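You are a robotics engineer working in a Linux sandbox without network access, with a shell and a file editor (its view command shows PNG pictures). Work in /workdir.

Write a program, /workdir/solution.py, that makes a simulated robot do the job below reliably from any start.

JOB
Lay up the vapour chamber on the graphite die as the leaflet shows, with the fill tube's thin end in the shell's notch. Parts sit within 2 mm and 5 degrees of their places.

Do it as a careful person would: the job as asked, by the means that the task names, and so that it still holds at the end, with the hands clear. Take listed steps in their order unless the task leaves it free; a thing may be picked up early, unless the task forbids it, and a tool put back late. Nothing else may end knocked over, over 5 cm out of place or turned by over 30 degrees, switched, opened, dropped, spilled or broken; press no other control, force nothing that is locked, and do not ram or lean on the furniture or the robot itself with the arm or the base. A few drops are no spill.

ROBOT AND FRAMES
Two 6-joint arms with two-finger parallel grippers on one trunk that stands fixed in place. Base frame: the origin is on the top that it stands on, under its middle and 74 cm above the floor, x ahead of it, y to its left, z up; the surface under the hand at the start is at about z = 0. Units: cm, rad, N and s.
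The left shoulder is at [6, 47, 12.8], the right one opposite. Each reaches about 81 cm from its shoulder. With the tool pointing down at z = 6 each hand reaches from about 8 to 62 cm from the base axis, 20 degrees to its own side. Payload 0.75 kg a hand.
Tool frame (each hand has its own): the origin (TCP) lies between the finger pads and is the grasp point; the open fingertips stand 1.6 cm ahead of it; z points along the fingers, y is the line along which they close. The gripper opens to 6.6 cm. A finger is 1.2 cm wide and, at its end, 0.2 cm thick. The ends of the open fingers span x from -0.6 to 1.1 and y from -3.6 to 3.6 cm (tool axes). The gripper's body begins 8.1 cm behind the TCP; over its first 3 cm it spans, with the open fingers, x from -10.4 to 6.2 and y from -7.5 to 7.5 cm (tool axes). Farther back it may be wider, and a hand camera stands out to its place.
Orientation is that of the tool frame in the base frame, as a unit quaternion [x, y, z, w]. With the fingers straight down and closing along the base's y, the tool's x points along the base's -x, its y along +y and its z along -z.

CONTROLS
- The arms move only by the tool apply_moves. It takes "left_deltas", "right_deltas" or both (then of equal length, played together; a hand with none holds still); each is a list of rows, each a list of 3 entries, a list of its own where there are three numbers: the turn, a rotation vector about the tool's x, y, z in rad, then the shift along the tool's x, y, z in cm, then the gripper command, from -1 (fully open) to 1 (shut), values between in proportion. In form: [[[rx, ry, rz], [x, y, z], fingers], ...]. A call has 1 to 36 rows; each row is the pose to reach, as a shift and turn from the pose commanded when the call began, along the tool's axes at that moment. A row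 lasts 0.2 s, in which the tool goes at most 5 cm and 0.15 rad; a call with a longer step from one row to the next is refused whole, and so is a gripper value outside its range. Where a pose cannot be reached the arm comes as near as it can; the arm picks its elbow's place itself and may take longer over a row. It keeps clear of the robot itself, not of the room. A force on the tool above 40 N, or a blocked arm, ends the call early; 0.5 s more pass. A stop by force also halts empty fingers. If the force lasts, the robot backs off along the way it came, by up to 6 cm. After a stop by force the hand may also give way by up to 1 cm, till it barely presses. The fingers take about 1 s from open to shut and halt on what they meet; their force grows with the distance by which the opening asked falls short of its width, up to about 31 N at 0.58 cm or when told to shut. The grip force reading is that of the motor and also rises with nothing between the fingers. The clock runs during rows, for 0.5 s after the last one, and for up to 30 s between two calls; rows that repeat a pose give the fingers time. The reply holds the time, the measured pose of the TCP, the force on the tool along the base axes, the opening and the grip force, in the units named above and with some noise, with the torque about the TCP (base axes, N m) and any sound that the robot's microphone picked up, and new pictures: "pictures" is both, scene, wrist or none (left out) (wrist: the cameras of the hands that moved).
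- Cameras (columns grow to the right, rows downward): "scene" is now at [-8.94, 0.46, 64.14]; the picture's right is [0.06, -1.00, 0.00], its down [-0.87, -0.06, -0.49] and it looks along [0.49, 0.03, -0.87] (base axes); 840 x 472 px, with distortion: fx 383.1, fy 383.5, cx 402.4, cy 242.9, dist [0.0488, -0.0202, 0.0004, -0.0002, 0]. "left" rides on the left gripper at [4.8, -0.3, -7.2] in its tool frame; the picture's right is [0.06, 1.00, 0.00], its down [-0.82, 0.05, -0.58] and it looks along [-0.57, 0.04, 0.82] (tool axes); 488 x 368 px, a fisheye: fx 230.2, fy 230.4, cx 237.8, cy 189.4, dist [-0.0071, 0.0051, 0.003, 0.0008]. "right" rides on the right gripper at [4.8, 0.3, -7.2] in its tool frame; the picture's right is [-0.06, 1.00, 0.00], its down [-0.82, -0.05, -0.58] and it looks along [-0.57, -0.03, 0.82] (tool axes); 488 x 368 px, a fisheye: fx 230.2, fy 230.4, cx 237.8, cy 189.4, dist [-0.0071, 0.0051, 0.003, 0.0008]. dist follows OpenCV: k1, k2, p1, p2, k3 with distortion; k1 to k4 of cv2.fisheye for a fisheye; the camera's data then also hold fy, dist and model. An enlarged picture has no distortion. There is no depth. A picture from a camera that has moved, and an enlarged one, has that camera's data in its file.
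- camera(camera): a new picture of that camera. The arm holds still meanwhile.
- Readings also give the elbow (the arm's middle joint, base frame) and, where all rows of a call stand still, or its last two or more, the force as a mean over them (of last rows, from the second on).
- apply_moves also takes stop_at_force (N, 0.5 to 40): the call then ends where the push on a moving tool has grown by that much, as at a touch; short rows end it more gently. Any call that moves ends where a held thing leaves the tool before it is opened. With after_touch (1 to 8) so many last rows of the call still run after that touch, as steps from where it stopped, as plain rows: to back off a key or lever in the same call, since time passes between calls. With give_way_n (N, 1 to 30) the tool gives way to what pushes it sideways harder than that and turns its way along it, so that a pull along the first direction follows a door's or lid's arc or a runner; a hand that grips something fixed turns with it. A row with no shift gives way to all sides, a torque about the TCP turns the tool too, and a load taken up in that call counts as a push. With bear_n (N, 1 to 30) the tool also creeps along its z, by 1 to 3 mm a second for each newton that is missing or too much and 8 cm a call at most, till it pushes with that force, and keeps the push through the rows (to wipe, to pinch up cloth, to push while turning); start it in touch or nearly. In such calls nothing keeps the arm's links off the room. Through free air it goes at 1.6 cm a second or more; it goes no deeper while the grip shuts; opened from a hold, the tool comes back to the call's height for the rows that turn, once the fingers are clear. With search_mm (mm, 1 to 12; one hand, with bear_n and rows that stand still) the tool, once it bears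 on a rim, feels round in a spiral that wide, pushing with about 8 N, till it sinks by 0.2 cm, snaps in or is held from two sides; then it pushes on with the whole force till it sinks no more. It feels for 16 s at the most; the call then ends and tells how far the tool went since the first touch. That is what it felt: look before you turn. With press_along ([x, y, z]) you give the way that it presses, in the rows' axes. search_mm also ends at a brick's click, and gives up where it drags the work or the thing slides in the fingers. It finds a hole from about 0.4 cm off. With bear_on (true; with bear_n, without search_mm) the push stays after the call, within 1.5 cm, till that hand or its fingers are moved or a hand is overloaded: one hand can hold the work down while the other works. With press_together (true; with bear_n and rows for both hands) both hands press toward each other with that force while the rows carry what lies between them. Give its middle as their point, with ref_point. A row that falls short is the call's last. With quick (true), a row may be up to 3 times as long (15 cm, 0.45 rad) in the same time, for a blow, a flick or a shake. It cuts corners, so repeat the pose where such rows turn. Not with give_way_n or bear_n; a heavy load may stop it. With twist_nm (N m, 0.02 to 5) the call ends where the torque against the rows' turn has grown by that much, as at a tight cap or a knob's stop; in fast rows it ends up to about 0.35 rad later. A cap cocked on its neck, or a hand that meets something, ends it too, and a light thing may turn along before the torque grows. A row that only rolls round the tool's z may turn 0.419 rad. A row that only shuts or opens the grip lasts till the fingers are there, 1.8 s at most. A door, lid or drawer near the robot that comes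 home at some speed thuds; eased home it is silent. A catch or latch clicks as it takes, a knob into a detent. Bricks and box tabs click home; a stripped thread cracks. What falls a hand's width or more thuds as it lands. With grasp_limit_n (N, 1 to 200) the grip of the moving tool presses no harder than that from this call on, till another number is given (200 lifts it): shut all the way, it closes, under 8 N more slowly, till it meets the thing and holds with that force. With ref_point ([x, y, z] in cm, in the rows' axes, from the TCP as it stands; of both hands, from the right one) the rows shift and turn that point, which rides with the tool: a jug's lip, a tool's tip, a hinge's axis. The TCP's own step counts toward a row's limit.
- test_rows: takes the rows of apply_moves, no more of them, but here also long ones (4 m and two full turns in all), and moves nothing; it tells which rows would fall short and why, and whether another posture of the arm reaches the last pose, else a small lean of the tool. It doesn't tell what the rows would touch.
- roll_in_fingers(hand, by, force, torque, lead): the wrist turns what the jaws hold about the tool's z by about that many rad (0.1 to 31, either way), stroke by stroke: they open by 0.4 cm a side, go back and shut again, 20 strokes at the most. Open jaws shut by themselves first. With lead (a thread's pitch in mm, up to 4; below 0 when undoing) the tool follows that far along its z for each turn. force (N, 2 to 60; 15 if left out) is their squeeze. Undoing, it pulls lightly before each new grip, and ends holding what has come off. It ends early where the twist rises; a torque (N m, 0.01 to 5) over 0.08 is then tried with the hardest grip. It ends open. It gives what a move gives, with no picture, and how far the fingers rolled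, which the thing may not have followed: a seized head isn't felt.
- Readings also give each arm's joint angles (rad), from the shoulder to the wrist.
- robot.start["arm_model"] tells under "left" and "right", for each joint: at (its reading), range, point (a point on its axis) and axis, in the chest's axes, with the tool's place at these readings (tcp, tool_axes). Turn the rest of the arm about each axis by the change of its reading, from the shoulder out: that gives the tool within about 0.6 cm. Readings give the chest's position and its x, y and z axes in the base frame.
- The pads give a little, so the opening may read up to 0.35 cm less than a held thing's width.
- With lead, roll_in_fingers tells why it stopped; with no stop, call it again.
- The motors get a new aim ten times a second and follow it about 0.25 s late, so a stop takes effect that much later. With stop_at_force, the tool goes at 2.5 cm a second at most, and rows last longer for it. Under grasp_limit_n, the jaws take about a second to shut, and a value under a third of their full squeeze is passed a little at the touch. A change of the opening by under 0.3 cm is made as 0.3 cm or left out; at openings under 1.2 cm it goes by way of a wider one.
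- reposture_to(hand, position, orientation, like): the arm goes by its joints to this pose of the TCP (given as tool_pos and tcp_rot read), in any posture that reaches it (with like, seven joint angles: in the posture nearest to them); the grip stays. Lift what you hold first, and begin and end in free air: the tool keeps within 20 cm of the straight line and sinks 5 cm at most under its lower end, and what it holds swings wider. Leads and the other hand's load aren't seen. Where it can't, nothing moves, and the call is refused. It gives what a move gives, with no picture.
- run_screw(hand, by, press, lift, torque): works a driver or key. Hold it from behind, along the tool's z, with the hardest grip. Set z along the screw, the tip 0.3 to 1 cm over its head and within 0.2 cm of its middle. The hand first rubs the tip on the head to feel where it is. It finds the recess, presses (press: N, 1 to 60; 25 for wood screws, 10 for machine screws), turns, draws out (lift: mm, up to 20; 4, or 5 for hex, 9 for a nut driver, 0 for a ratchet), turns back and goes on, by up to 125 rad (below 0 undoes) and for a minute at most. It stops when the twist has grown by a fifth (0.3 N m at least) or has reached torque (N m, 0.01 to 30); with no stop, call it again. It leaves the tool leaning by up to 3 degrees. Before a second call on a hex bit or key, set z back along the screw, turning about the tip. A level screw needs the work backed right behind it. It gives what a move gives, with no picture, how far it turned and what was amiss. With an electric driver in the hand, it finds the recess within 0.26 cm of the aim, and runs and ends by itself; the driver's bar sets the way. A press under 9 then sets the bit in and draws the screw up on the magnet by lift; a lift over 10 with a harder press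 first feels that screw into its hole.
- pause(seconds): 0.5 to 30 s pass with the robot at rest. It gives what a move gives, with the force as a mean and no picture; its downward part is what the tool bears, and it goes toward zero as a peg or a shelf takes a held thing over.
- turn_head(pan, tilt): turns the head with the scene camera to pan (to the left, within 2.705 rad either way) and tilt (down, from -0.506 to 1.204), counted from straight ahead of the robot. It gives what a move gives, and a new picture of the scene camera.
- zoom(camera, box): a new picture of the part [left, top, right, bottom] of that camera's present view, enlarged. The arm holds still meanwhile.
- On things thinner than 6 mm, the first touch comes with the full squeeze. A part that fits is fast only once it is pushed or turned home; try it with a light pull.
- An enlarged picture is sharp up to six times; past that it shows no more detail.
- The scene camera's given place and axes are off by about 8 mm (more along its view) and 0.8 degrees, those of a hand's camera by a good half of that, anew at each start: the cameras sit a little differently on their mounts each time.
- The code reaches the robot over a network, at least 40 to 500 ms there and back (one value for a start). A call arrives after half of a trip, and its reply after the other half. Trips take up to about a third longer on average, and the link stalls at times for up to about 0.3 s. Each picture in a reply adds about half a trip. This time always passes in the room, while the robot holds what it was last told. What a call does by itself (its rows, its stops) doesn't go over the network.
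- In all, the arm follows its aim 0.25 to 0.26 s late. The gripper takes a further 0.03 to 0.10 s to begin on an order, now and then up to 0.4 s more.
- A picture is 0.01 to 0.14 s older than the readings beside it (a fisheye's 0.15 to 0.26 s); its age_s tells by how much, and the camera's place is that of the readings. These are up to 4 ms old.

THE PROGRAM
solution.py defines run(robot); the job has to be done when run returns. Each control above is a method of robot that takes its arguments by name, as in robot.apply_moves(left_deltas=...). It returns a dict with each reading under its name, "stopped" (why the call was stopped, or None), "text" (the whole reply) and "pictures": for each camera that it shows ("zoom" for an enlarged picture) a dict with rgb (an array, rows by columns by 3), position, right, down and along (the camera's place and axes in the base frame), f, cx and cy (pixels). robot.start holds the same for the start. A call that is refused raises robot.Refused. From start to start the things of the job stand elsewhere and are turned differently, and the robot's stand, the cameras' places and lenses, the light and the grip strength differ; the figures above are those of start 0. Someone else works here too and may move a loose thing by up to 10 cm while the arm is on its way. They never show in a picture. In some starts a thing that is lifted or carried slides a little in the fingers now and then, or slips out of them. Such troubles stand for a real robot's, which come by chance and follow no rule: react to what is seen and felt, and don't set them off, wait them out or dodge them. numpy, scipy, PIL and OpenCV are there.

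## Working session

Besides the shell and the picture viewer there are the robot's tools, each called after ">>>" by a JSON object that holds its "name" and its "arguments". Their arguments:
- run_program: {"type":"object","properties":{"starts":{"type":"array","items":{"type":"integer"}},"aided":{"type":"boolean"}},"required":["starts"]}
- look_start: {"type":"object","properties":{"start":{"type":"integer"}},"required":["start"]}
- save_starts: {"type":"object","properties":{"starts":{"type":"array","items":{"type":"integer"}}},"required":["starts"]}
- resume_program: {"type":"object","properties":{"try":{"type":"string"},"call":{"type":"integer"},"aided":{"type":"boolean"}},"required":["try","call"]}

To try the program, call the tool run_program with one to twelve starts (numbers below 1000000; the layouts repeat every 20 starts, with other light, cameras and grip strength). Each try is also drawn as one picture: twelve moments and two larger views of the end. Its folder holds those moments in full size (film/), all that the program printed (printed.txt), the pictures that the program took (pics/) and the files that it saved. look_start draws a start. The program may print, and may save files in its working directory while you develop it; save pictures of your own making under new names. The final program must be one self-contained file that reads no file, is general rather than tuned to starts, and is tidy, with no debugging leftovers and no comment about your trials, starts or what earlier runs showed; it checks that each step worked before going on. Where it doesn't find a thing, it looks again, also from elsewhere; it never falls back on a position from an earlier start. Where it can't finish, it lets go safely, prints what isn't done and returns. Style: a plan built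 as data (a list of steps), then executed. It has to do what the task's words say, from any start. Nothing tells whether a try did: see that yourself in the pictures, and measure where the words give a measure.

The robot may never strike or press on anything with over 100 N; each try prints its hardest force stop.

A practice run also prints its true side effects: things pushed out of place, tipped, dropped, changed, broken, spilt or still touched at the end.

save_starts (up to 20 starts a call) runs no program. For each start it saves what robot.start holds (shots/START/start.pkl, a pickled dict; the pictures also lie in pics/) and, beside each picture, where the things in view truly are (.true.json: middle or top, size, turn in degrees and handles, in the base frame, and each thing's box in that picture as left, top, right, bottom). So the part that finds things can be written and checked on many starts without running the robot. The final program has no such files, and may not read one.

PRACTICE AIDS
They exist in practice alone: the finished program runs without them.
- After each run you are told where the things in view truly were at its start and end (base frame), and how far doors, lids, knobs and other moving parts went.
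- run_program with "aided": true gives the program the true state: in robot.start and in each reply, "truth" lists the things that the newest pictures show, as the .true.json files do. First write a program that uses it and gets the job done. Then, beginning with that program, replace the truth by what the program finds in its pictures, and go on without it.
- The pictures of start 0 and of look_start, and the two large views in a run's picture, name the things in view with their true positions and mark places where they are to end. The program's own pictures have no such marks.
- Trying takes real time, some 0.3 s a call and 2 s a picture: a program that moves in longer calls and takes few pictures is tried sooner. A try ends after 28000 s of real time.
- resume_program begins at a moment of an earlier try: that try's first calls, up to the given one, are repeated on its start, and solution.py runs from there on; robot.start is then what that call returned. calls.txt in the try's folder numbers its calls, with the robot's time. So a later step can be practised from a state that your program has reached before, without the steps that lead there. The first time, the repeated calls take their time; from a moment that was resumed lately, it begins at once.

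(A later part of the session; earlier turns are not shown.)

```bash
cd /workdir/dev; ls -la; cat build.sh; cat p0_head.py p1_shape.py p2_parts.py
```

```text
total 152
drwxr-xr-x 2 agent agent  4096 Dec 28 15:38 .
drwxr-xr-x 7 agent agent  4096 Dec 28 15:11 ..
-rw-r--r-- 1 agent agent   417 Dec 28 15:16 a1.py
-rw-r--r-- 1 agent agent  1023 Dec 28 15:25 a2.py
-rw-r--r-- 1 agent agent  1499 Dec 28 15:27 a3.py
-rwxr-xr-x 1 agent agent    67 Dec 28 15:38 build.sh
-rw-r--r-- 1 agent agent  2576 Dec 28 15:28 cal.py
-rw-r--r-- 1 agent agent  4179 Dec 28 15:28 cal0.pkl
-rw-r--r-- 1 agent agent  6454 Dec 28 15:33 cal1.pkl
-rw-r--r-- 1 agent agent  3250 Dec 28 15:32 cal2.py
-rw-r--r-- 1 agent agent  2367 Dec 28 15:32 cal3.py
-rw-r--r-- 1 agent agent   430 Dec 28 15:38 dbg.py
-rw-r--r-- 1 agent agent   770 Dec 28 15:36 dv.py
-rw-r--r-- 1 agent agent   878 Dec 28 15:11 e1.py
-rw-r--r-- 1 agent agent  1800 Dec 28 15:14 e2.py
-rw-r--r-- 1 agent agent  1017 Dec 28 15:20 e3.py
-rw-r--r-- 1 agent agent   910 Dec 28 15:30 e4.py
-rw-r--r-- 1 agent agent  2235 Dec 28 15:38 e5.py
-rw-r--r-- 1 agent agent  4009 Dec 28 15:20 explib.py
-rw-r--r-- 1 agent agent  2242 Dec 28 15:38 p0_head.py
-rw-r--r-- 1 agent agent  4562 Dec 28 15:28 p1_shape.py
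-rw-r--r-- 1 agent agent  6689 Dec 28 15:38 p2_parts.py
-rw-r--r-- 1 agent agent 12145 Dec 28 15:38 p3_vision.py
-rw-r--r-- 1 agent agent  3952 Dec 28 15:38 p4_detect.py
-rw-r--r-- 1 agent agent  4610 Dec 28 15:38 p5_arm.py
-rw-r--r-- 1 agent agent  3729 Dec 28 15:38 p6_hand.py
-rw-r--r-- 1 agent agent  4383 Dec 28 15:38 p7_bench.py
-rw-r--r-- 1 agent agent  4035 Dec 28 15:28 pshapes.py
-rw-r--r-- 1 agent agent   701 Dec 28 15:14 show.py
-rw-r--r-- 1 agent agent  1128 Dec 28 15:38 t1.py
#!/bin/bash
cd /workdir/dev; cat p[0-9]_*.py "$@" > ../solution.py
"""Lays up the vapour chamber on the graphite die, in the order of the leaflet.

Every part is located by fitting its edges in the camera pictures. The hand camera measures
where the hand truly is and how the part lies in the fingers; the arm is corrected until the
part stands over its place, and the result is checked before the next step. Units: cm, rad, N.
"""
import cv2
import numpy as np
from scipy.linalg import block_diag
from scipy.spatial import ConvexHull, KDTree
from scipy.spatial.transform import Rotation

UP = np.array([0.0, 0.0, 1.0])


# ---------------------------------------------------------------- geometry

def turn(vector):
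    return Rotation.from_rotvec(vector).as_matrix()


def turn_of(matrix):
    return Rotation.from_matrix(matrix).as_rotvec()


def pose(position=(0, 0, 0), rotation=None):
    result = np.eye(4)
    result[:3, 3] = position
    if rotation is not None:
        result[:3, :3] = rotation
    return result


def flat(x, y, z, yaw):
    return pose((x, y, z), turn(UP * yaw))


def inverse(frame):
    return pose(-frame[:3, :3].T @ frame[:3, 3], frame[:3, :3].T)


def apply(frame, points):
    return np.asarray(points, float) @ frame[:3, :3].T + frame[:3, 3]


def nudge(frame, step):
    """The frame shifted by step[:3] and turned about its origin by step[3:], in outer axes."""
    return pose(frame[:3, 3] + step[:3], turn(step[3:]) @ frame[:3, :3])


def gap(frame, other):
    """The step that nudges other onto frame."""
    return np.r_[frame[:3, 3] - other[:3, 3], turn_of(frame[:3, :3] @ other[:3, :3].T)]


def lifted(frame, height):
    return pose(frame[:3, 3] + UP * height, frame[:3, :3])


def yaw_of(frame):
    return np.arctan2(frame[1, 0], frame[0, 0])


def tilt_of(frame):
    return np.arccos(np.clip(frame[2, 2], -1, 1))


def wrap(angle, period=2 * np.pi):
    return (angle + period / 2) % period - period / 2


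def norm(vector, axis=None):
    return np.linalg.norm(vector, axis=axis)


def unit(vectors):
    return vectors / (np.linalg.norm(vectors, axis=-1, keepdims=True) + 1e-12)


def spread(shift, rise, tilt, yaw):
    """The covariance of a pose's step, from standard deviations."""
    return np.diag(np.square([shift, shift, rise, tilt, tilt, yaw]))


# ---------------------------------------------------------------- shapes

class Shape:
    """A rigid thing: points on its edges, round flanks, and convex solids that hide edges."""

    PITCH = 0.06

    def __init__(self, halo=-0.012):
        self.points, self.tangents = np.zeros((0, 3)), np.zeros((0, 3))
        self.flanks, self.solids = [], []
        self.halo = halo

    def add(self, points, tangents):
        self.points = np.vstack([self.points, points])
        self.tangents = np.vstack([self.tangents, np.broadcast_to(tangents, points.shape)])

    @classmethod
    def along(cls, start, end):
        count = max(2, int(norm(end - start) / cls.PITCH + 0.37))
        return start + np.outer((np.arange(count) + 0.5) / count, end - start)

    def path(self, *corners):
        corners = np.array(corners, float)
        for start, end in zip(corners, corners[1:]):
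            self.add(self.along(start, end), unit(end - start))

    def rectangle(self, xs, ys, z):
        self.path(*[(xs[i], ys[j], z) for i, j in ((0, 0), (1, 0), (1, 1), (0, 1), (0, 0))])

    @staticmethod
    def spokes(axis, count):
        first = unit(np.cross(axis, [1.0, 0.0, 0.0]))
        angles = np.arange(count) * 2 * np.pi / count
        return np.outer(np.cos(angles), first) + np.outer(np.sin(angles), np.cross(axis, first))

    def circle(self, centre, radius, axis=UP):
        spokes = self.spokes(axis, max(16, int(2 * np.pi * radius / self.PITCH)))
        self.add(np.asarray(centre) + radius * spokes, np.cross(axis, spokes))

    def solid(self, corners, bores=()):
        """A convex solid; bores are upright holes (x, y, radius) through it."""
        corners = np.array(corners, float)
        planes = np.unique(ConvexHull(corners).equations.round(6), axis=0)
        self.solids.append((planes, bores, corners))

    def box(self, xs, ys, zs, bores=(), foot=True, edges=True):
        self.solid([(x, y, z) for x in xs for y in ys for z in zs], bores)
        if edges:
            for z in zs[0 if foot else 1:]:
                self.rectangle(xs, ys, z)
            for x in xs:
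                for y in ys:
                    self.path((x, y, zs[0]), (x, y, zs[1]))

    def lathe(self, origin, profile, rims, axis=UP, bores=()):
        """A convex turned solid from (height, radius) pairs; rims tells which show an edge."""
        axis = np.asarray(axis, float)
        rings = [(np.asarray(origin) + axis * height, radius) for height, radius in profile]
        self.solid(np.vstack([c + r * self.spokes(axis, 12) for c, r in rings]), bores)
        self.flanks += list(zip(rings, rings[1:]))
        for index in rims:
            self.circle(*rings[index], axis)

    def edges(self, eye):
        """Edge points and tangents, with the outlines of the round flanks as seen from eye."""
        points, tangents = [self.points], [self.tangents]
        for (start, r0), (end, r1) in self.flanks:
            axis, length = unit(end - start), norm(end - start)
            height = (eye - start) @ axis
            toward = eye - start - axis * height
            cosine = (r0 + (r1 - r0) * height / length) / (norm(toward) + 1e-9)
            if abs(cosine) < 0.9:
                for sine in np.array([-1, 1]) * np.sqrt(1 - cosine ** 2):
                    spoke = cosine * unit(toward) + sine * np.cross(axis, unit(toward))
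                    a, b = start + r0 * spoke, end + r1 * spoke
                    points.append(self.along(a, b))
                    tangents.append(np.broadcast_to(unit(b - a), points[-1].shape))
        return np.vstack(points), np.vstack(tangents)

    def hides(self, points, eye, margin):
        """Which points are hidden from eye by the solids, grown by margin."""
        hidden = np.zeros(len(points), bool)
        rays = eye - points
        for planes, bores, _ in self.solids:
            slope = rays @ planes[:, :3].T
            slope[np.abs(slope) < 1e-9] = 1e-9
            cut = (margin - planes[:, 3] - points @ planes[:, :3].T) / slope
            enter = np.where(slope < 0, cut, 0).max(axis=1).clip(0)
            leave = np.where(slope > 0, cut, 1).min(axis=1).clip(None, 1)
            hit = enter < leave
            for x, y, radius in bores:
                ends = [points[:, :2] + rays[:, :2] * t[:, None] - (x, y) for t in (enter, leave)]
                hit &= np.maximum(norm(ends[0], 1), norm(ends[1], 1)) > radius - margin
            hidden |= hit
        return hidden

    def corners(self):
        return np.vstack([corners for _, _, corners in self.solids])


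# ---------------------------------------------------------------- the things of the job
# Frames: x along the length, z up from the underside. The die's origin lies on the bench between
# its pins, with the forks toward -y; the tube lies along y, about its axis, thin end toward +y.

PIN_X, POST_X, NOTCH_X = 5.4, 2.8, 2.6
DIE_TOP, BED_TOP, PIN_TOP, FORK_TOP = 1.6, 3.2, 6.62, 4.22
FLOOR, RIM, POST_TOP = 0.3, 0.95, 1.2
WICK_H, RING_H, SHEET_H, BLOCK_H, PEG_TOP, WEIGHT_H = 0.2, 0.4, 0.25, 1.6, 3.0, 2.6
TUBE_R, TUBE_Y, TUBE_Z = 0.4, -5.05, 3.8
RACK_TOP = 1.8
SIDES = (-1, 1)


def die_shape():
    shape = Shape()
    shape.box((-8.48, 8.48), (-9.18, 4.18), (0, DIE_TOP))
    shape.box((-6.2, 6.2), (-1.88, 1.88), (DIE_TOP, BED_TOP))
    for k in SIDES:
        shape.lathe((k * PIN_X, 0, 0), [(BED_TOP, 0.255), (PIN_TOP - 0.25, 0.255), (PIN_TOP, 0.1)],
                    rims=[0, 2])
        shape.box((k * 8.13, k * 10.5), (-3.48, -1.52), (DIE_TOP, 2.0), foot=False)
        shape.box((k * 8.5, k * 10.5), (-3.48, -1.52), (0, DIE_TOP), edges=False)
        shape.path(*[(k * 9.6 + 0.565 * np.sin(a), -2.5 + 0.565 * np.cos(a), 2.43)
                     for a in np.arange(7) * np.pi / 3])
    saddle = TUBE_Z - TUBE_R
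    prong = [(0.44, saddle), (0.44, 3.83), (0.7, FORK_TOP), (1.0, FORK_TOP), (1.0, saddle)]
    for ys in ((-3.9, -3.3), (-7.5, -6.9)):
        shape.box((NOTCH_X - 1, NOTCH_X + 1), ys, (DIE_TOP, saddle), edges=False)
        for k in SIDES:
            shape.solid([(NOTCH_X + k * x, y, z) for y in ys for x, z in prong])
            shape.rectangle((NOTCH_X + k * 0.7, NOTCH_X + k), ys, FORK_TOP)
            for y in ys:
                shape.path((NOTCH_X + k, y, DIE_TOP), (NOTCH_X + k, y, FORK_TOP))
    shape.box((NOTCH_X - 1, NOTCH_X + 1), (-8.55, -8.0), (DIE_TOP, 3.87), foot=False)
    return shape


def shell_shape():
    shape = Shape()
    length, width, cavity = (-6.2, 6.2), (-2.6, 2.6), ((-4.6, 4.6), (-2.2, 2.2))
    shape.box(cavity[0], width, (0, FLOOR), edges=False)
    for k in SIDES:
        shape.box((k * 4.6, k * 6.2), width, (0, RIM), [(k * PIN_X, 0, 0.4)], edges=False)
        shape.box(cavity[0], (k * 2.2, k * 2.6), (0, RIM), edges=False)
        shape.circle((k * PIN_X, 0, RIM), 0.395)
        shape.circle((k * PIN_X, 0, RIM - 0.1), 0.3)
        x = NOTCH_X + k * 0.3
        shape.path((x, -2.2, RIM), (x, -2.6, RIM), (x, -2.6, 0.35), (NOTCH_X, -2.6, 0.35))
        for y in width:
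            shape.path((k * 6.2, y, 0), (k * 6.2, y, RIM))
    for z in (0, RIM):
        shape.rectangle(length, width, z)
    for z in (FLOOR, RIM):
        shape.rectangle(*cavity, z)
    for k in (-1, 0, 1):
        shape.lathe((k * POST_X, 0, 0), [(FLOOR, 0.25), (POST_TOP - 0.18, 0.25), (POST_TOP, 0.13)],
                    rims=[0, 2])
    return shape


def plate_shape(length, width, height, holes, chamfer=0.0):
    shape = Shape()
    shape.box((-length / 2, length / 2), (-width / 2, width / 2), (0, height),
              [(x, 0, radius + chamfer) for x, radius in holes])
    for x, radius in holes:
        shape.circle((x, 0, height), radius + chamfer)
        shape.circle((x, 0, height - chamfer if chamfer else 0), radius)
    return shape


def block_shape():
    shape = plate_shape(12.8, 4.6, BLOCK_H, [(k * PIN_X, 0.3) for k in SIDES], 0.1)
    shape.lathe((0, 0, 0), [(BLOCK_H, 0.4), (PEG_TOP - 0.3, 0.4), (PEG_TOP, 0.2)], rims=[0, 2])
    return shape


def ring_shape(radius, height, bore, chamfer):
    shape = Shape()
    shape.lathe((0, 0, 0), [(0, radius), (height, radius)], [0, 1], bores=[(0, 0, bore + chamfer)])
    shape.circle((0, 0, height), bore + chamfer)
    shape.circle((0, 0, height - chamfer), bore)
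    return shape


def tube_shape():
    shape = Shape()
    shape.lathe((0, 0, 0), [(-2.85, TUBE_R), (1.8, TUBE_R), (2.15, 0.245)], [0], axis=(0, 1, 0))
    shape.lathe((0, 0, 0), [(2.15, 0.245), (2.85, 0.245)], [1], axis=(0, 1, 0))
    return shape


def jaws_shape(opening):
    """Both fingers, in the tool's axes about the middle between the fingertips."""
    shape = Shape(halo=0.06)

    def corner(side, front, outer, up):
        x = 0.5 + 0.193 * up if front else -0.5 - 0.368 * up
        y = opening / 2 - 0.008 + (0.167 + 0.463 * up if outer else 0.107 * up)
        return x, side * y, -up

    for side in SIDES:
        shape.solid([corner(side, f, o, up) for f in (0, 1) for o in (0, 1) for up in (0, 5)])
        shape.path(corner(side, 1, 1, 3), corner(side, 1, 1, 0), corner(side, 1, 0, 0),
                   corner(side, 0, 0, 0), corner(side, 0, 0, 3))
        shape.path(corner(side, 1, 0, 0), corner(side, 1, 0, 3))
        shape.solid([(x, side * (opening / 2 + y), z) for x in (-3.2, 2.6) for y in (0.4, 2.7)
                     for z in (-5, -9.7)])
    return shape


class Kind:
    """How a sort of thing looks, and how it is held.

    size is its footprint, top the height of its upper face, rest its height at the start, period
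    its symmetry about z (0: round), tips the height at which the fingertips take it.
    """

    def __init__(self, shape, colour, size, top, rest=0.0, period=np.pi, tips=0.0, squeeze=0,
                 mass=0.0, middle=(0, 0, 0)):
        self.shape, self.colour, self.size, self.top = shape, colour, np.array(size), top
        self.rest, self.period, self.tips, self.squeeze = rest, period, tips, squeeze
        self.mass, self.width, self.middle = mass, min(size), np.array(middle)


POSTS = [k * POST_X for k in (-1, 0, 1)]
KINDS = {
    "die": Kind(die_shape(), "dark", (17, 13.4), DIE_TOP, 0, 2 * np.pi, middle=(0, -2.5, 0)),
    "ribbed board": Kind(plate_shape(14.38, 24.96, 0.68, []), "plain", (14.4, 25), 0.68),
    "pegged board": Kind(plate_shape(14, 9.96, 0.6, []), "plain", (14, 10), 0.6),
    "shell": Kind(shell_shape(), "copper", (12.4, 5.2), RIM, RACK_TOP, 2 * np.pi, 0.1, 25, 0.3),
    "sheet": Kind(plate_shape(12.4, 5.2, SHEET_H, [(x, 0.345) for x in POSTS]
                              + [(k * PIN_X, 0.3) for k in SIDES]),
                  "copper", (12.4, 5.2), SHEET_H, RACK_TOP, np.pi, -0.25, 12, 0.14),
    "wick": Kind(plate_shape(8.9, 4.0, WICK_H, [(x, 0.33) for x in POSTS]),
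                 "copper", (8.9, 4.0), WICK_H, RACK_TOP, np.pi, -0.1, 8, 0.03),
    "block": Kind(block_shape(), "dark", (12.8, 4.6), BLOCK_H, 0, np.pi, 0.5, 25, 0.17),
    "weight": Kind(ring_shape(2.5, WEIGHT_H, 0.455, 0.15), "metal", (5, 5), WEIGHT_H, 0, 0, 0.9,
                   30, 0.39),
    "tube": Kind(tube_shape(), "copper", (0.8, 5.7), 0, RACK_TOP + TUBE_R, 2 * np.pi, -0.35, 10),
    "ring": Kind(ring_shape(0.795, RING_H, 0.3, 0.08), "copper", (1.6, 1.6), RING_H, RACK_TOP, 0,
                 -0.03, 8),
}
```

```bash
cd /workdir/dev; cat p3_vision.py p4_detect.py
```

```text
# ---------------------------------------------------------------- edge fitting

class Body:
    """Something with a pose in the world: a part, a fixture, a finger or a camera."""

    def __init__(self, name, shape=None, frame=None):
        self.name, self.shape, self.frame = name, shape, frame

    @property
    def position(self):
        return self.frame[:3, 3]


class View:
    """One picture, with the lens that took it and the body of its camera."""

    WAYS = 8

    def __init__(self, picture, camera):
        self.camera, self.rgb = camera, picture["rgb"]
        self.height, self.width = self.rgb.shape[:2]
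        self.focal = np.array([picture["f"], picture.get("fy", picture["f"])])
        self.centre = np.array([picture["cx"], picture["cy"]])
        self.fisheye = picture.get("model") == "fisheye"
        self.dist = picture.get("dist")
        self.tone = cv2.GaussianBlur(np.sqrt(self.rgb.astype(np.float32) + 8), (0, 0), 0.7)
        self.levels = {}

    @staticmethod
    def stated_frame(picture):
        axes = np.array([picture["right"], picture["down"], picture["along"]]).T
        return pose(picture["position"], Rotation.from_matrix(axes).as_matrix())

    def lens(self, local):
        """Pixels of points given in the camera's axes."""
        side, depth = local[..., :2], local[..., 2:]
        if self.fisheye:
            radius = norm(side, -1)[..., None] + 1e-9
            angle = np.arctan2(radius, depth)
            plane = side * angle * np.polyval([*self.dist[::-1], 1], angle ** 2) / radius
        else:
            plane = side / np.maximum(depth, 1e-3)
            if self.dist is not None:
                k1, k2, p1, p2, k3 = self.dist
                square = (plane ** 2).sum(axis=-1, keepdims=True).clip(0, 3)
                skew = 2 * (plane @ [p2, p1])[..., None] * plane + square * [p2, p1]
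                plane = plane * np.polyval([k3, k2, k1, 1], square) + skew
        return plane * self.focal + self.centre

    def pixels(self, points):
        return self.lens(apply(inverse(self.camera.frame), points))

    def inside(self, pixels, border=4):
        within = ((pixels > border) & (pixels < (self.width - border, self.height - border)))
        lit = norm((pixels - self.centre) / self.focal, -1) < (1.05 if self.fisheye else 9)
        return within.all(axis=-1) & lit

    def sample(self, pixels, image=None):
        pixels = pixels.astype(np.float32)
        return cv2.remap(self.tone if image is None else image, pixels[..., 0], pixels[..., 1],
                         cv2.INTER_LINEAR, borderMode=cv2.BORDER_REPLICATE)

    def edge_maps(self, blur):
        """For each direction of an edge's normal, how near an edge of that direction is."""
        if 0 not in self.levels:
            self.levels[0] = directed_edges(self.tone, self.WAYS)
        if blur not in self.levels:
            brush = cv2.getStructuringElement(cv2.MORPH_ELLIPSE, (int(blur) | 1,) * 2)
            self.levels[blur] = np.array([cv2.GaussianBlur(cv2.dilate(m, brush), (0, 0), blur / 2)
                                          for m in self.levels[0]])
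        return self.levels[blur]


def directed_edges(tone, ways):
    gx, gy = (cv2.Sobel(tone, cv2.CV_32F, *order, scale=1 / 8) for order in ((1, 0), (0, 1)))
    xx, xy, yy = (cv2.blur(p.mean(axis=2), (3, 3)) for p in (gx * gx, gx * gy, gy * gy))
    power = np.hypot(xx - yy, 2 * xy)
    strength = np.sqrt(power)
    strength = (strength / (strength + 0.25)) ** 2
    doubled = np.arctan2(2 * xy, xx - yy)
    return np.array([strength * np.cos(doubled - 2 * np.pi * k / ways).clip(0) ** 2
                     for k in range(ways)], np.float32)


class Trace:
    """The edges of one body that one view should show."""

    SPACING = 3.0

    def __init__(self, view, body, others):
        self.view, self.body = view, body
        eye = view.camera.position
        points, tangents = body.shape.edges(apply(inverse(body.frame), eye))
        self.points, self.tangents = points, tangents
        pixels, normals, stretch = self.project()
        count = np.floor(np.cumsum(stretch * Shape.PITCH / self.SPACING))
        keep = np.flatnonzero((np.diff(count, prepend=-1) > 0) & view.inside(pixels))
        for other in [body] + [o for o in others if o is not body]:
            back = inverse(other.frame)
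            seen = ~other.shape.hides(apply(back @ body.frame, points[keep]), apply(back, eye),
                                      -0.012 if other is body else other.shape.halo)
            keep = keep[seen]
        self.points, self.tangents = points[keep], tangents[keep]
        self.targets = self.weights = self.misses = None

    def project(self):
        """Pixels, their edge normals, and the pixels per centimetre along the edge."""
        frame = inverse(self.view.camera.frame) @ self.body.frame
        pixels = self.view.lens(apply(frame, self.points))
        ahead = (self.view.lens(apply(frame, self.points + 1e-3 * self.tangents)) - pixels) / 1e-3
        return pixels, unit(ahead)[:, ::-1] * [1, -1], norm(ahead, 1)

    def slopes(self, normals):
        """How each point moves along its normal with a step of the body or of the camera."""
        points = apply(self.body.frame, self.points)
        pixels = self.view.pixels(points)
        shift = np.stack([((self.view.pixels(points + 1e-4 * e) - pixels) * normals).sum(axis=1)
                          for e in np.eye(3)], axis=1) / 1e-4
        camera = self.view.camera
        return {self.body: np.c_[shift, np.cross(points - self.body.position, shift)],
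                camera: -np.c_[shift, np.cross(points - camera.position, shift)]}

    def match(self, reach):
        """Finds the picture's edge nearest to each point, within reach pixels."""
        pixels, normals, _ = self.project()
        offsets = np.arange(-np.ceil(reach) - 2, np.ceil(reach) + 2.1, 0.5)
        lines = pixels[:, None] + offsets[:, None] * normals[:, None]
        sideways = normals[:, None, ::-1] * [1, -1]
        strips = [self.view.sample(lines + k * sideways) for k in (-1.2, 0, 1.2)]
        strip = sum(strips) / 3
        across = np.sqrt(((strip[:, 3:] - strip[:, :-3]) ** 2).mean(axis=2)) / 1.5
        askew = np.sqrt(((strips[2] - strips[0]) ** 2).mean(axis=2))[:, 2:-2] / 2.4
        before, peak, after = across[:, :-2], across[:, 1:-1], across[:, 2:]
        where = (offsets[2:-3] + 0.25
                 + 0.25 * (before - after) / np.minimum(before - 2 * peak + after, -1e-6))
        clear = (peak >= before) & (peak > after) & (askew[:, :-1] < 0.8 * peak)
        trust = np.where(clear, (peak / (peak + 0.12)) ** 2 * (peak > 0.06), 0)
        best = (trust * np.exp(-(where / reach) ** 2)).argmax(axis=1)
        rows = np.arange(len(best))
        self.misses = np.where(trust[rows, best] > 0, where[rows, best], 99).clip(-99, 99)
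        self.weights = trust[rows, best] * (np.abs(self.misses) < reach + 1)
        self.targets = pixels + self.misses[:, None] * normals
        # An edge of the picture belongs to the nearest of the model's parallel edges only.
        near = KDTree(pixels).query(self.targets, k=min(5, len(pixels)))[1]
        apart = self.targets[:, None] - pixels[near]
        rival = np.abs((apart * normals[near]).sum(axis=2))
        abreast = norm(apart, 2) ** 2 - rival ** 2 < self.SPACING ** 2 / 2
        parallel = np.abs((normals[:, None] * normals[near]).sum(axis=2)) > 0.9
        self.weights[(abreast & parallel & (rival < np.abs(self.misses)[:, None] - 0.4)).any(1)] = 0

    def support(self, within=1.2):
        """The summed trust of the points that lie on an edge of the picture."""
        return float((self.weights * np.exp(-(self.misses / within) ** 2 / 2)).sum())


def traces_of(views, bodies, others):
    traces = [Trace(view, body, others) for view in views for body in bodies]
    return [trace for trace in traces if len(trace.points) > 2]


def refine(traces, priors, reaches=(3, 2, 1.5, 1.5)):
    """Moves the bodies in priors, {body: (frame, covariance)}, until the traces lie on edges.

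    Returns the covariance of their steps, in the order of priors.
    """
    slots = {body: slice(6 * i, 6 * i + 6) for i, body in enumerate(priors)}
    stiffness = block_diag(*[np.linalg.inv(doubt) for _, doubt in priors.values()])
    for reach in reaches:
        for trace in traces:
            trace.match(reach)
        for _ in range(3):
            matrix = stiffness.copy()
            pull = stiffness @ np.concatenate([gap(frame, body.frame)
                                               for body, (frame, _) in priors.items()])
            for trace in traces:
                pixels, normals, _ = trace.project()
                trace.misses = ((trace.targets - pixels) * normals).sum(axis=1)
                weights = trace.weights / (1 + (trace.misses / (0.35 * reach)) ** 2) ** 2
                slopes = np.zeros((len(pixels), len(pull)))
                for body, block in trace.slopes(normals).items():
                    if body in slots:
                        slopes[:, slots[body]] = block
                matrix += (slopes.T * weights) @ slopes
                pull += slopes.T @ (weights * trace.misses)
            step = np.linalg.solve(matrix, pull)
            for body, slot in slots.items():
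                body.frame = nudge(body.frame, step[slot])
    return np.linalg.inv(matrix)


def search(traces, body, doubt, count=500):
    """Moves body (a thing or a camera) to the best edge match that its covariance allows."""
    if not traces:
        return
    firmness = np.linalg.inv(doubt)
    random = np.random.default_rng(0)
    total = sum(len(trace.points) for trace in traces)
    stride = max(1, total // 250)
    stiffness, jobs = np.zeros((6, 6)), []
    for trace in traces:
        _, normals, _ = trace.project()
        slopes = trace.slopes(normals)[body]
        stiffness += slopes.T @ slopes / total
        ways = np.round(np.arctan2(normals[:, 1], normals[:, 0]) / np.pi * View.WAYS)
        jobs.append((trace.view, apply(trace.body.frame, trace.points[::stride]),
                     ways[::stride].astype(int) % View.WAYS))

    def scores(steps, blur):
        turns, result = turn(steps[:, 3:]), 0
        for view, points, ways in jobs:
            if view.camera is body:
                moved = (points - body.position - steps[:, None, :3]) @ turns
            else:
                moved = (points - body.position) @ turns.transpose(0, 2, 1) + steps[:, None, :3]
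            u, v = view.pixels(moved + body.position).round().astype(int).transpose(2, 0, 1)
            maps = view.edge_maps(blur)
            result += maps[ways, v.clip(0, view.height - 1), u.clip(0, view.width - 1)].sum(axis=1)
        return result * stride / total - 0.003 * ((steps @ firmness) * steps).sum(axis=1)

    scatter = np.sqrt(np.trace(stiffness @ doubt))
    steps = random.normal(size=(3 * count, 6)) @ np.linalg.cholesky(doubt).T
    steps[0] = 0
    for blur in [b for b in (24, 12, 6) if b < scatter] + [3, 1.5]:
        jitter = np.linalg.cholesky(np.linalg.inv(stiffness * (2 / blur) ** 2 + 6 * firmness))
        for _ in range(3):
            best = steps[np.argsort(-scores(steps, blur))[:count // 20]]
            offspring = np.repeat(best, 19, axis=0)
            steps = np.vstack([best, offspring + random.normal(size=offspring.shape) @ jitter.T])
    body.frame = nudge(body.frame, steps[scores(steps, 1.5).argmax()])


def agreement(traces):
    """The share of the traced edges that the pictures bear out."""
    count = sum(len(trace.points) for trace in traces)
    return sum(trace.support() for trace in traces) / count if count else 0.0


def fit(views, body, others, doubt, reaches=(3, 2, 1.5, 1.5)):
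    """Fits one thing to the pictures, starting from its present pose; returns the agreement."""
    start = body.frame
    search(traces_of(views, [body], others), body, doubt)
    refine(traces_of(views, [body], others), {body: (start, doubt)}, reaches[:2])
    traces = traces_of(views, [body], others)
    refine(traces, {body: (start, doubt)}, reaches[2:])
    return agreement(traces)


# ---------------------------------------------------------------- finding things

def colour_maps(rgb, bench):
    """How much each pixel looks like each material, given the colour of the blue bench."""
    light = np.log(rgb.astype(np.float32) + 12) - np.log(bench + 12).astype(np.float32)
    warmth, brightness = light[..., 0] - light[..., 2], light[..., 1]

    def ramp(value, low, high):
        return ((value - low) / (high - low)).clip(0, 1)

    copper, plain = ramp(warmth, 0.65, 0.95), ramp(warmth, 0.12, 0.32)
    dark = ramp(brightness, -0.25, -0.55) * plain * (1 - copper)
    return {"copper": copper, "plain": plain, "dark": dark, "metal": plain * (1 - copper)}


def bench_colour(view):
    """The median colour of the bench in front of the robot."""
    grid = np.stack(np.meshgrid(np.arange(0, 45.0), np.arange(-35, 35.0), [0.0]), -1)[:, :, 0]
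    colours = view.sample(view.pixels(grid), view.rgb).reshape(-1, 3).astype(float)
    blueness = (colours[:, 2] + 12) / (colours[:, 0] + 12)
    return np.median(colours[blueness >= np.median(blueness)], axis=0)


def outline(kind, count=40):
    """Points round a thing's footprint, their outward normals, and the side each lies on."""
    if not kind.period:
        normals = Shape.spokes(UP, count)[:, :2]
        return kind.size / 2 * normals, normals, np.arange(count) * 4 // count
    half, rows = kind.size / 2, []
    for axis in (0, 1):
        number = max(2, round(count / 2 * half[1 - axis] / half.sum()))
        for side in SIDES:
            for share in np.linspace(-1, 1, number) * (1 - 1 / number):
                rows.append((np.roll([side * half[axis], share * half[1 - axis]], axis),
                             np.roll([side, 0], axis), 2 * axis + (side > 0)))
    return [np.array(column) for column in zip(*rows)]


def candidates(view, kind, height, bench, area, cell, most=5):
    """Likely level poses of a thing at this height, best first, from a top view of the area."""
    xs, ys = (np.arange(low, high, cell) for low, high in area)
    pixels = view.pixels(np.stack(np.meshgrid(xs, ys, [height + kind.top]), -1)[:, :, 0])
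    seen = view.inside(pixels, 1).astype(np.float32)
    colour = colour_maps(view.sample(pixels, view.rgb), bench)[kind.colour] * seen
    slack = np.ones((1 + 2 * round(0.015 * kind.size.max() / cell),) * 2)
    edges = [cv2.blur(cv2.dilate(m * seen, slack), (3, 3))
             for m in directed_edges(view.sample(pixels), View.WAYS)]
    rim = int((norm(kind.size) / 2 + 1) / cell) + 2
    colour, *edges = (np.pad(m, rim) for m in [cv2.blur(colour, (3, 3)), *edges])
    points, normals, sides = outline(kind)
    depth = min(0.6, kind.width / 4)

    def shifted(image, offset):
        u, v = np.round(offset / cell).astype(int) + rim
        return image[v:v + len(ys), u:u + len(xs)]

    best, best_yaw = np.zeros(seen.shape, np.float32), np.zeros(seen.shape)
    turns = int(np.clip(6 * kind.size.max(), 45, 90)) if kind.period else 1
    for yaw in np.arange(turns) * np.pi / turns:
        spin = turn(UP * yaw)[:2, :2].T
        sums = np.zeros((4, *seen.shape), np.float32)
        for point, normal, side in zip(points @ spin, normals @ spin, sides):
            way = round(np.arctan2(normal[1], normal[0]) / np.pi * View.WAYS) % View.WAYS
            contrast = shifted(colour, point - depth * normal) - shifted(colour, point + normal / 2)
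            sums[side] += shifted(edges[way], point) + 0.5 * contrast
        means = sums / np.bincount(sides).astype(np.float32)[:, None, None]
        score = means.clip(0.1).prod(axis=0) ** 0.25
        best_yaw[score > best] = yaw
        best = np.maximum(best, score)
    found = []
    for _ in range(most):
        v, u = np.unravel_index(best.argmax(), best.shape)
        found.append((float(best[v, u]), flat(xs[u], ys[v], height, best_yaw[v, u])))
        cv2.circle(best, (int(u), int(v)), int(max(1.5, kind.width / 2) / cell), 0, -1)
    return found
```

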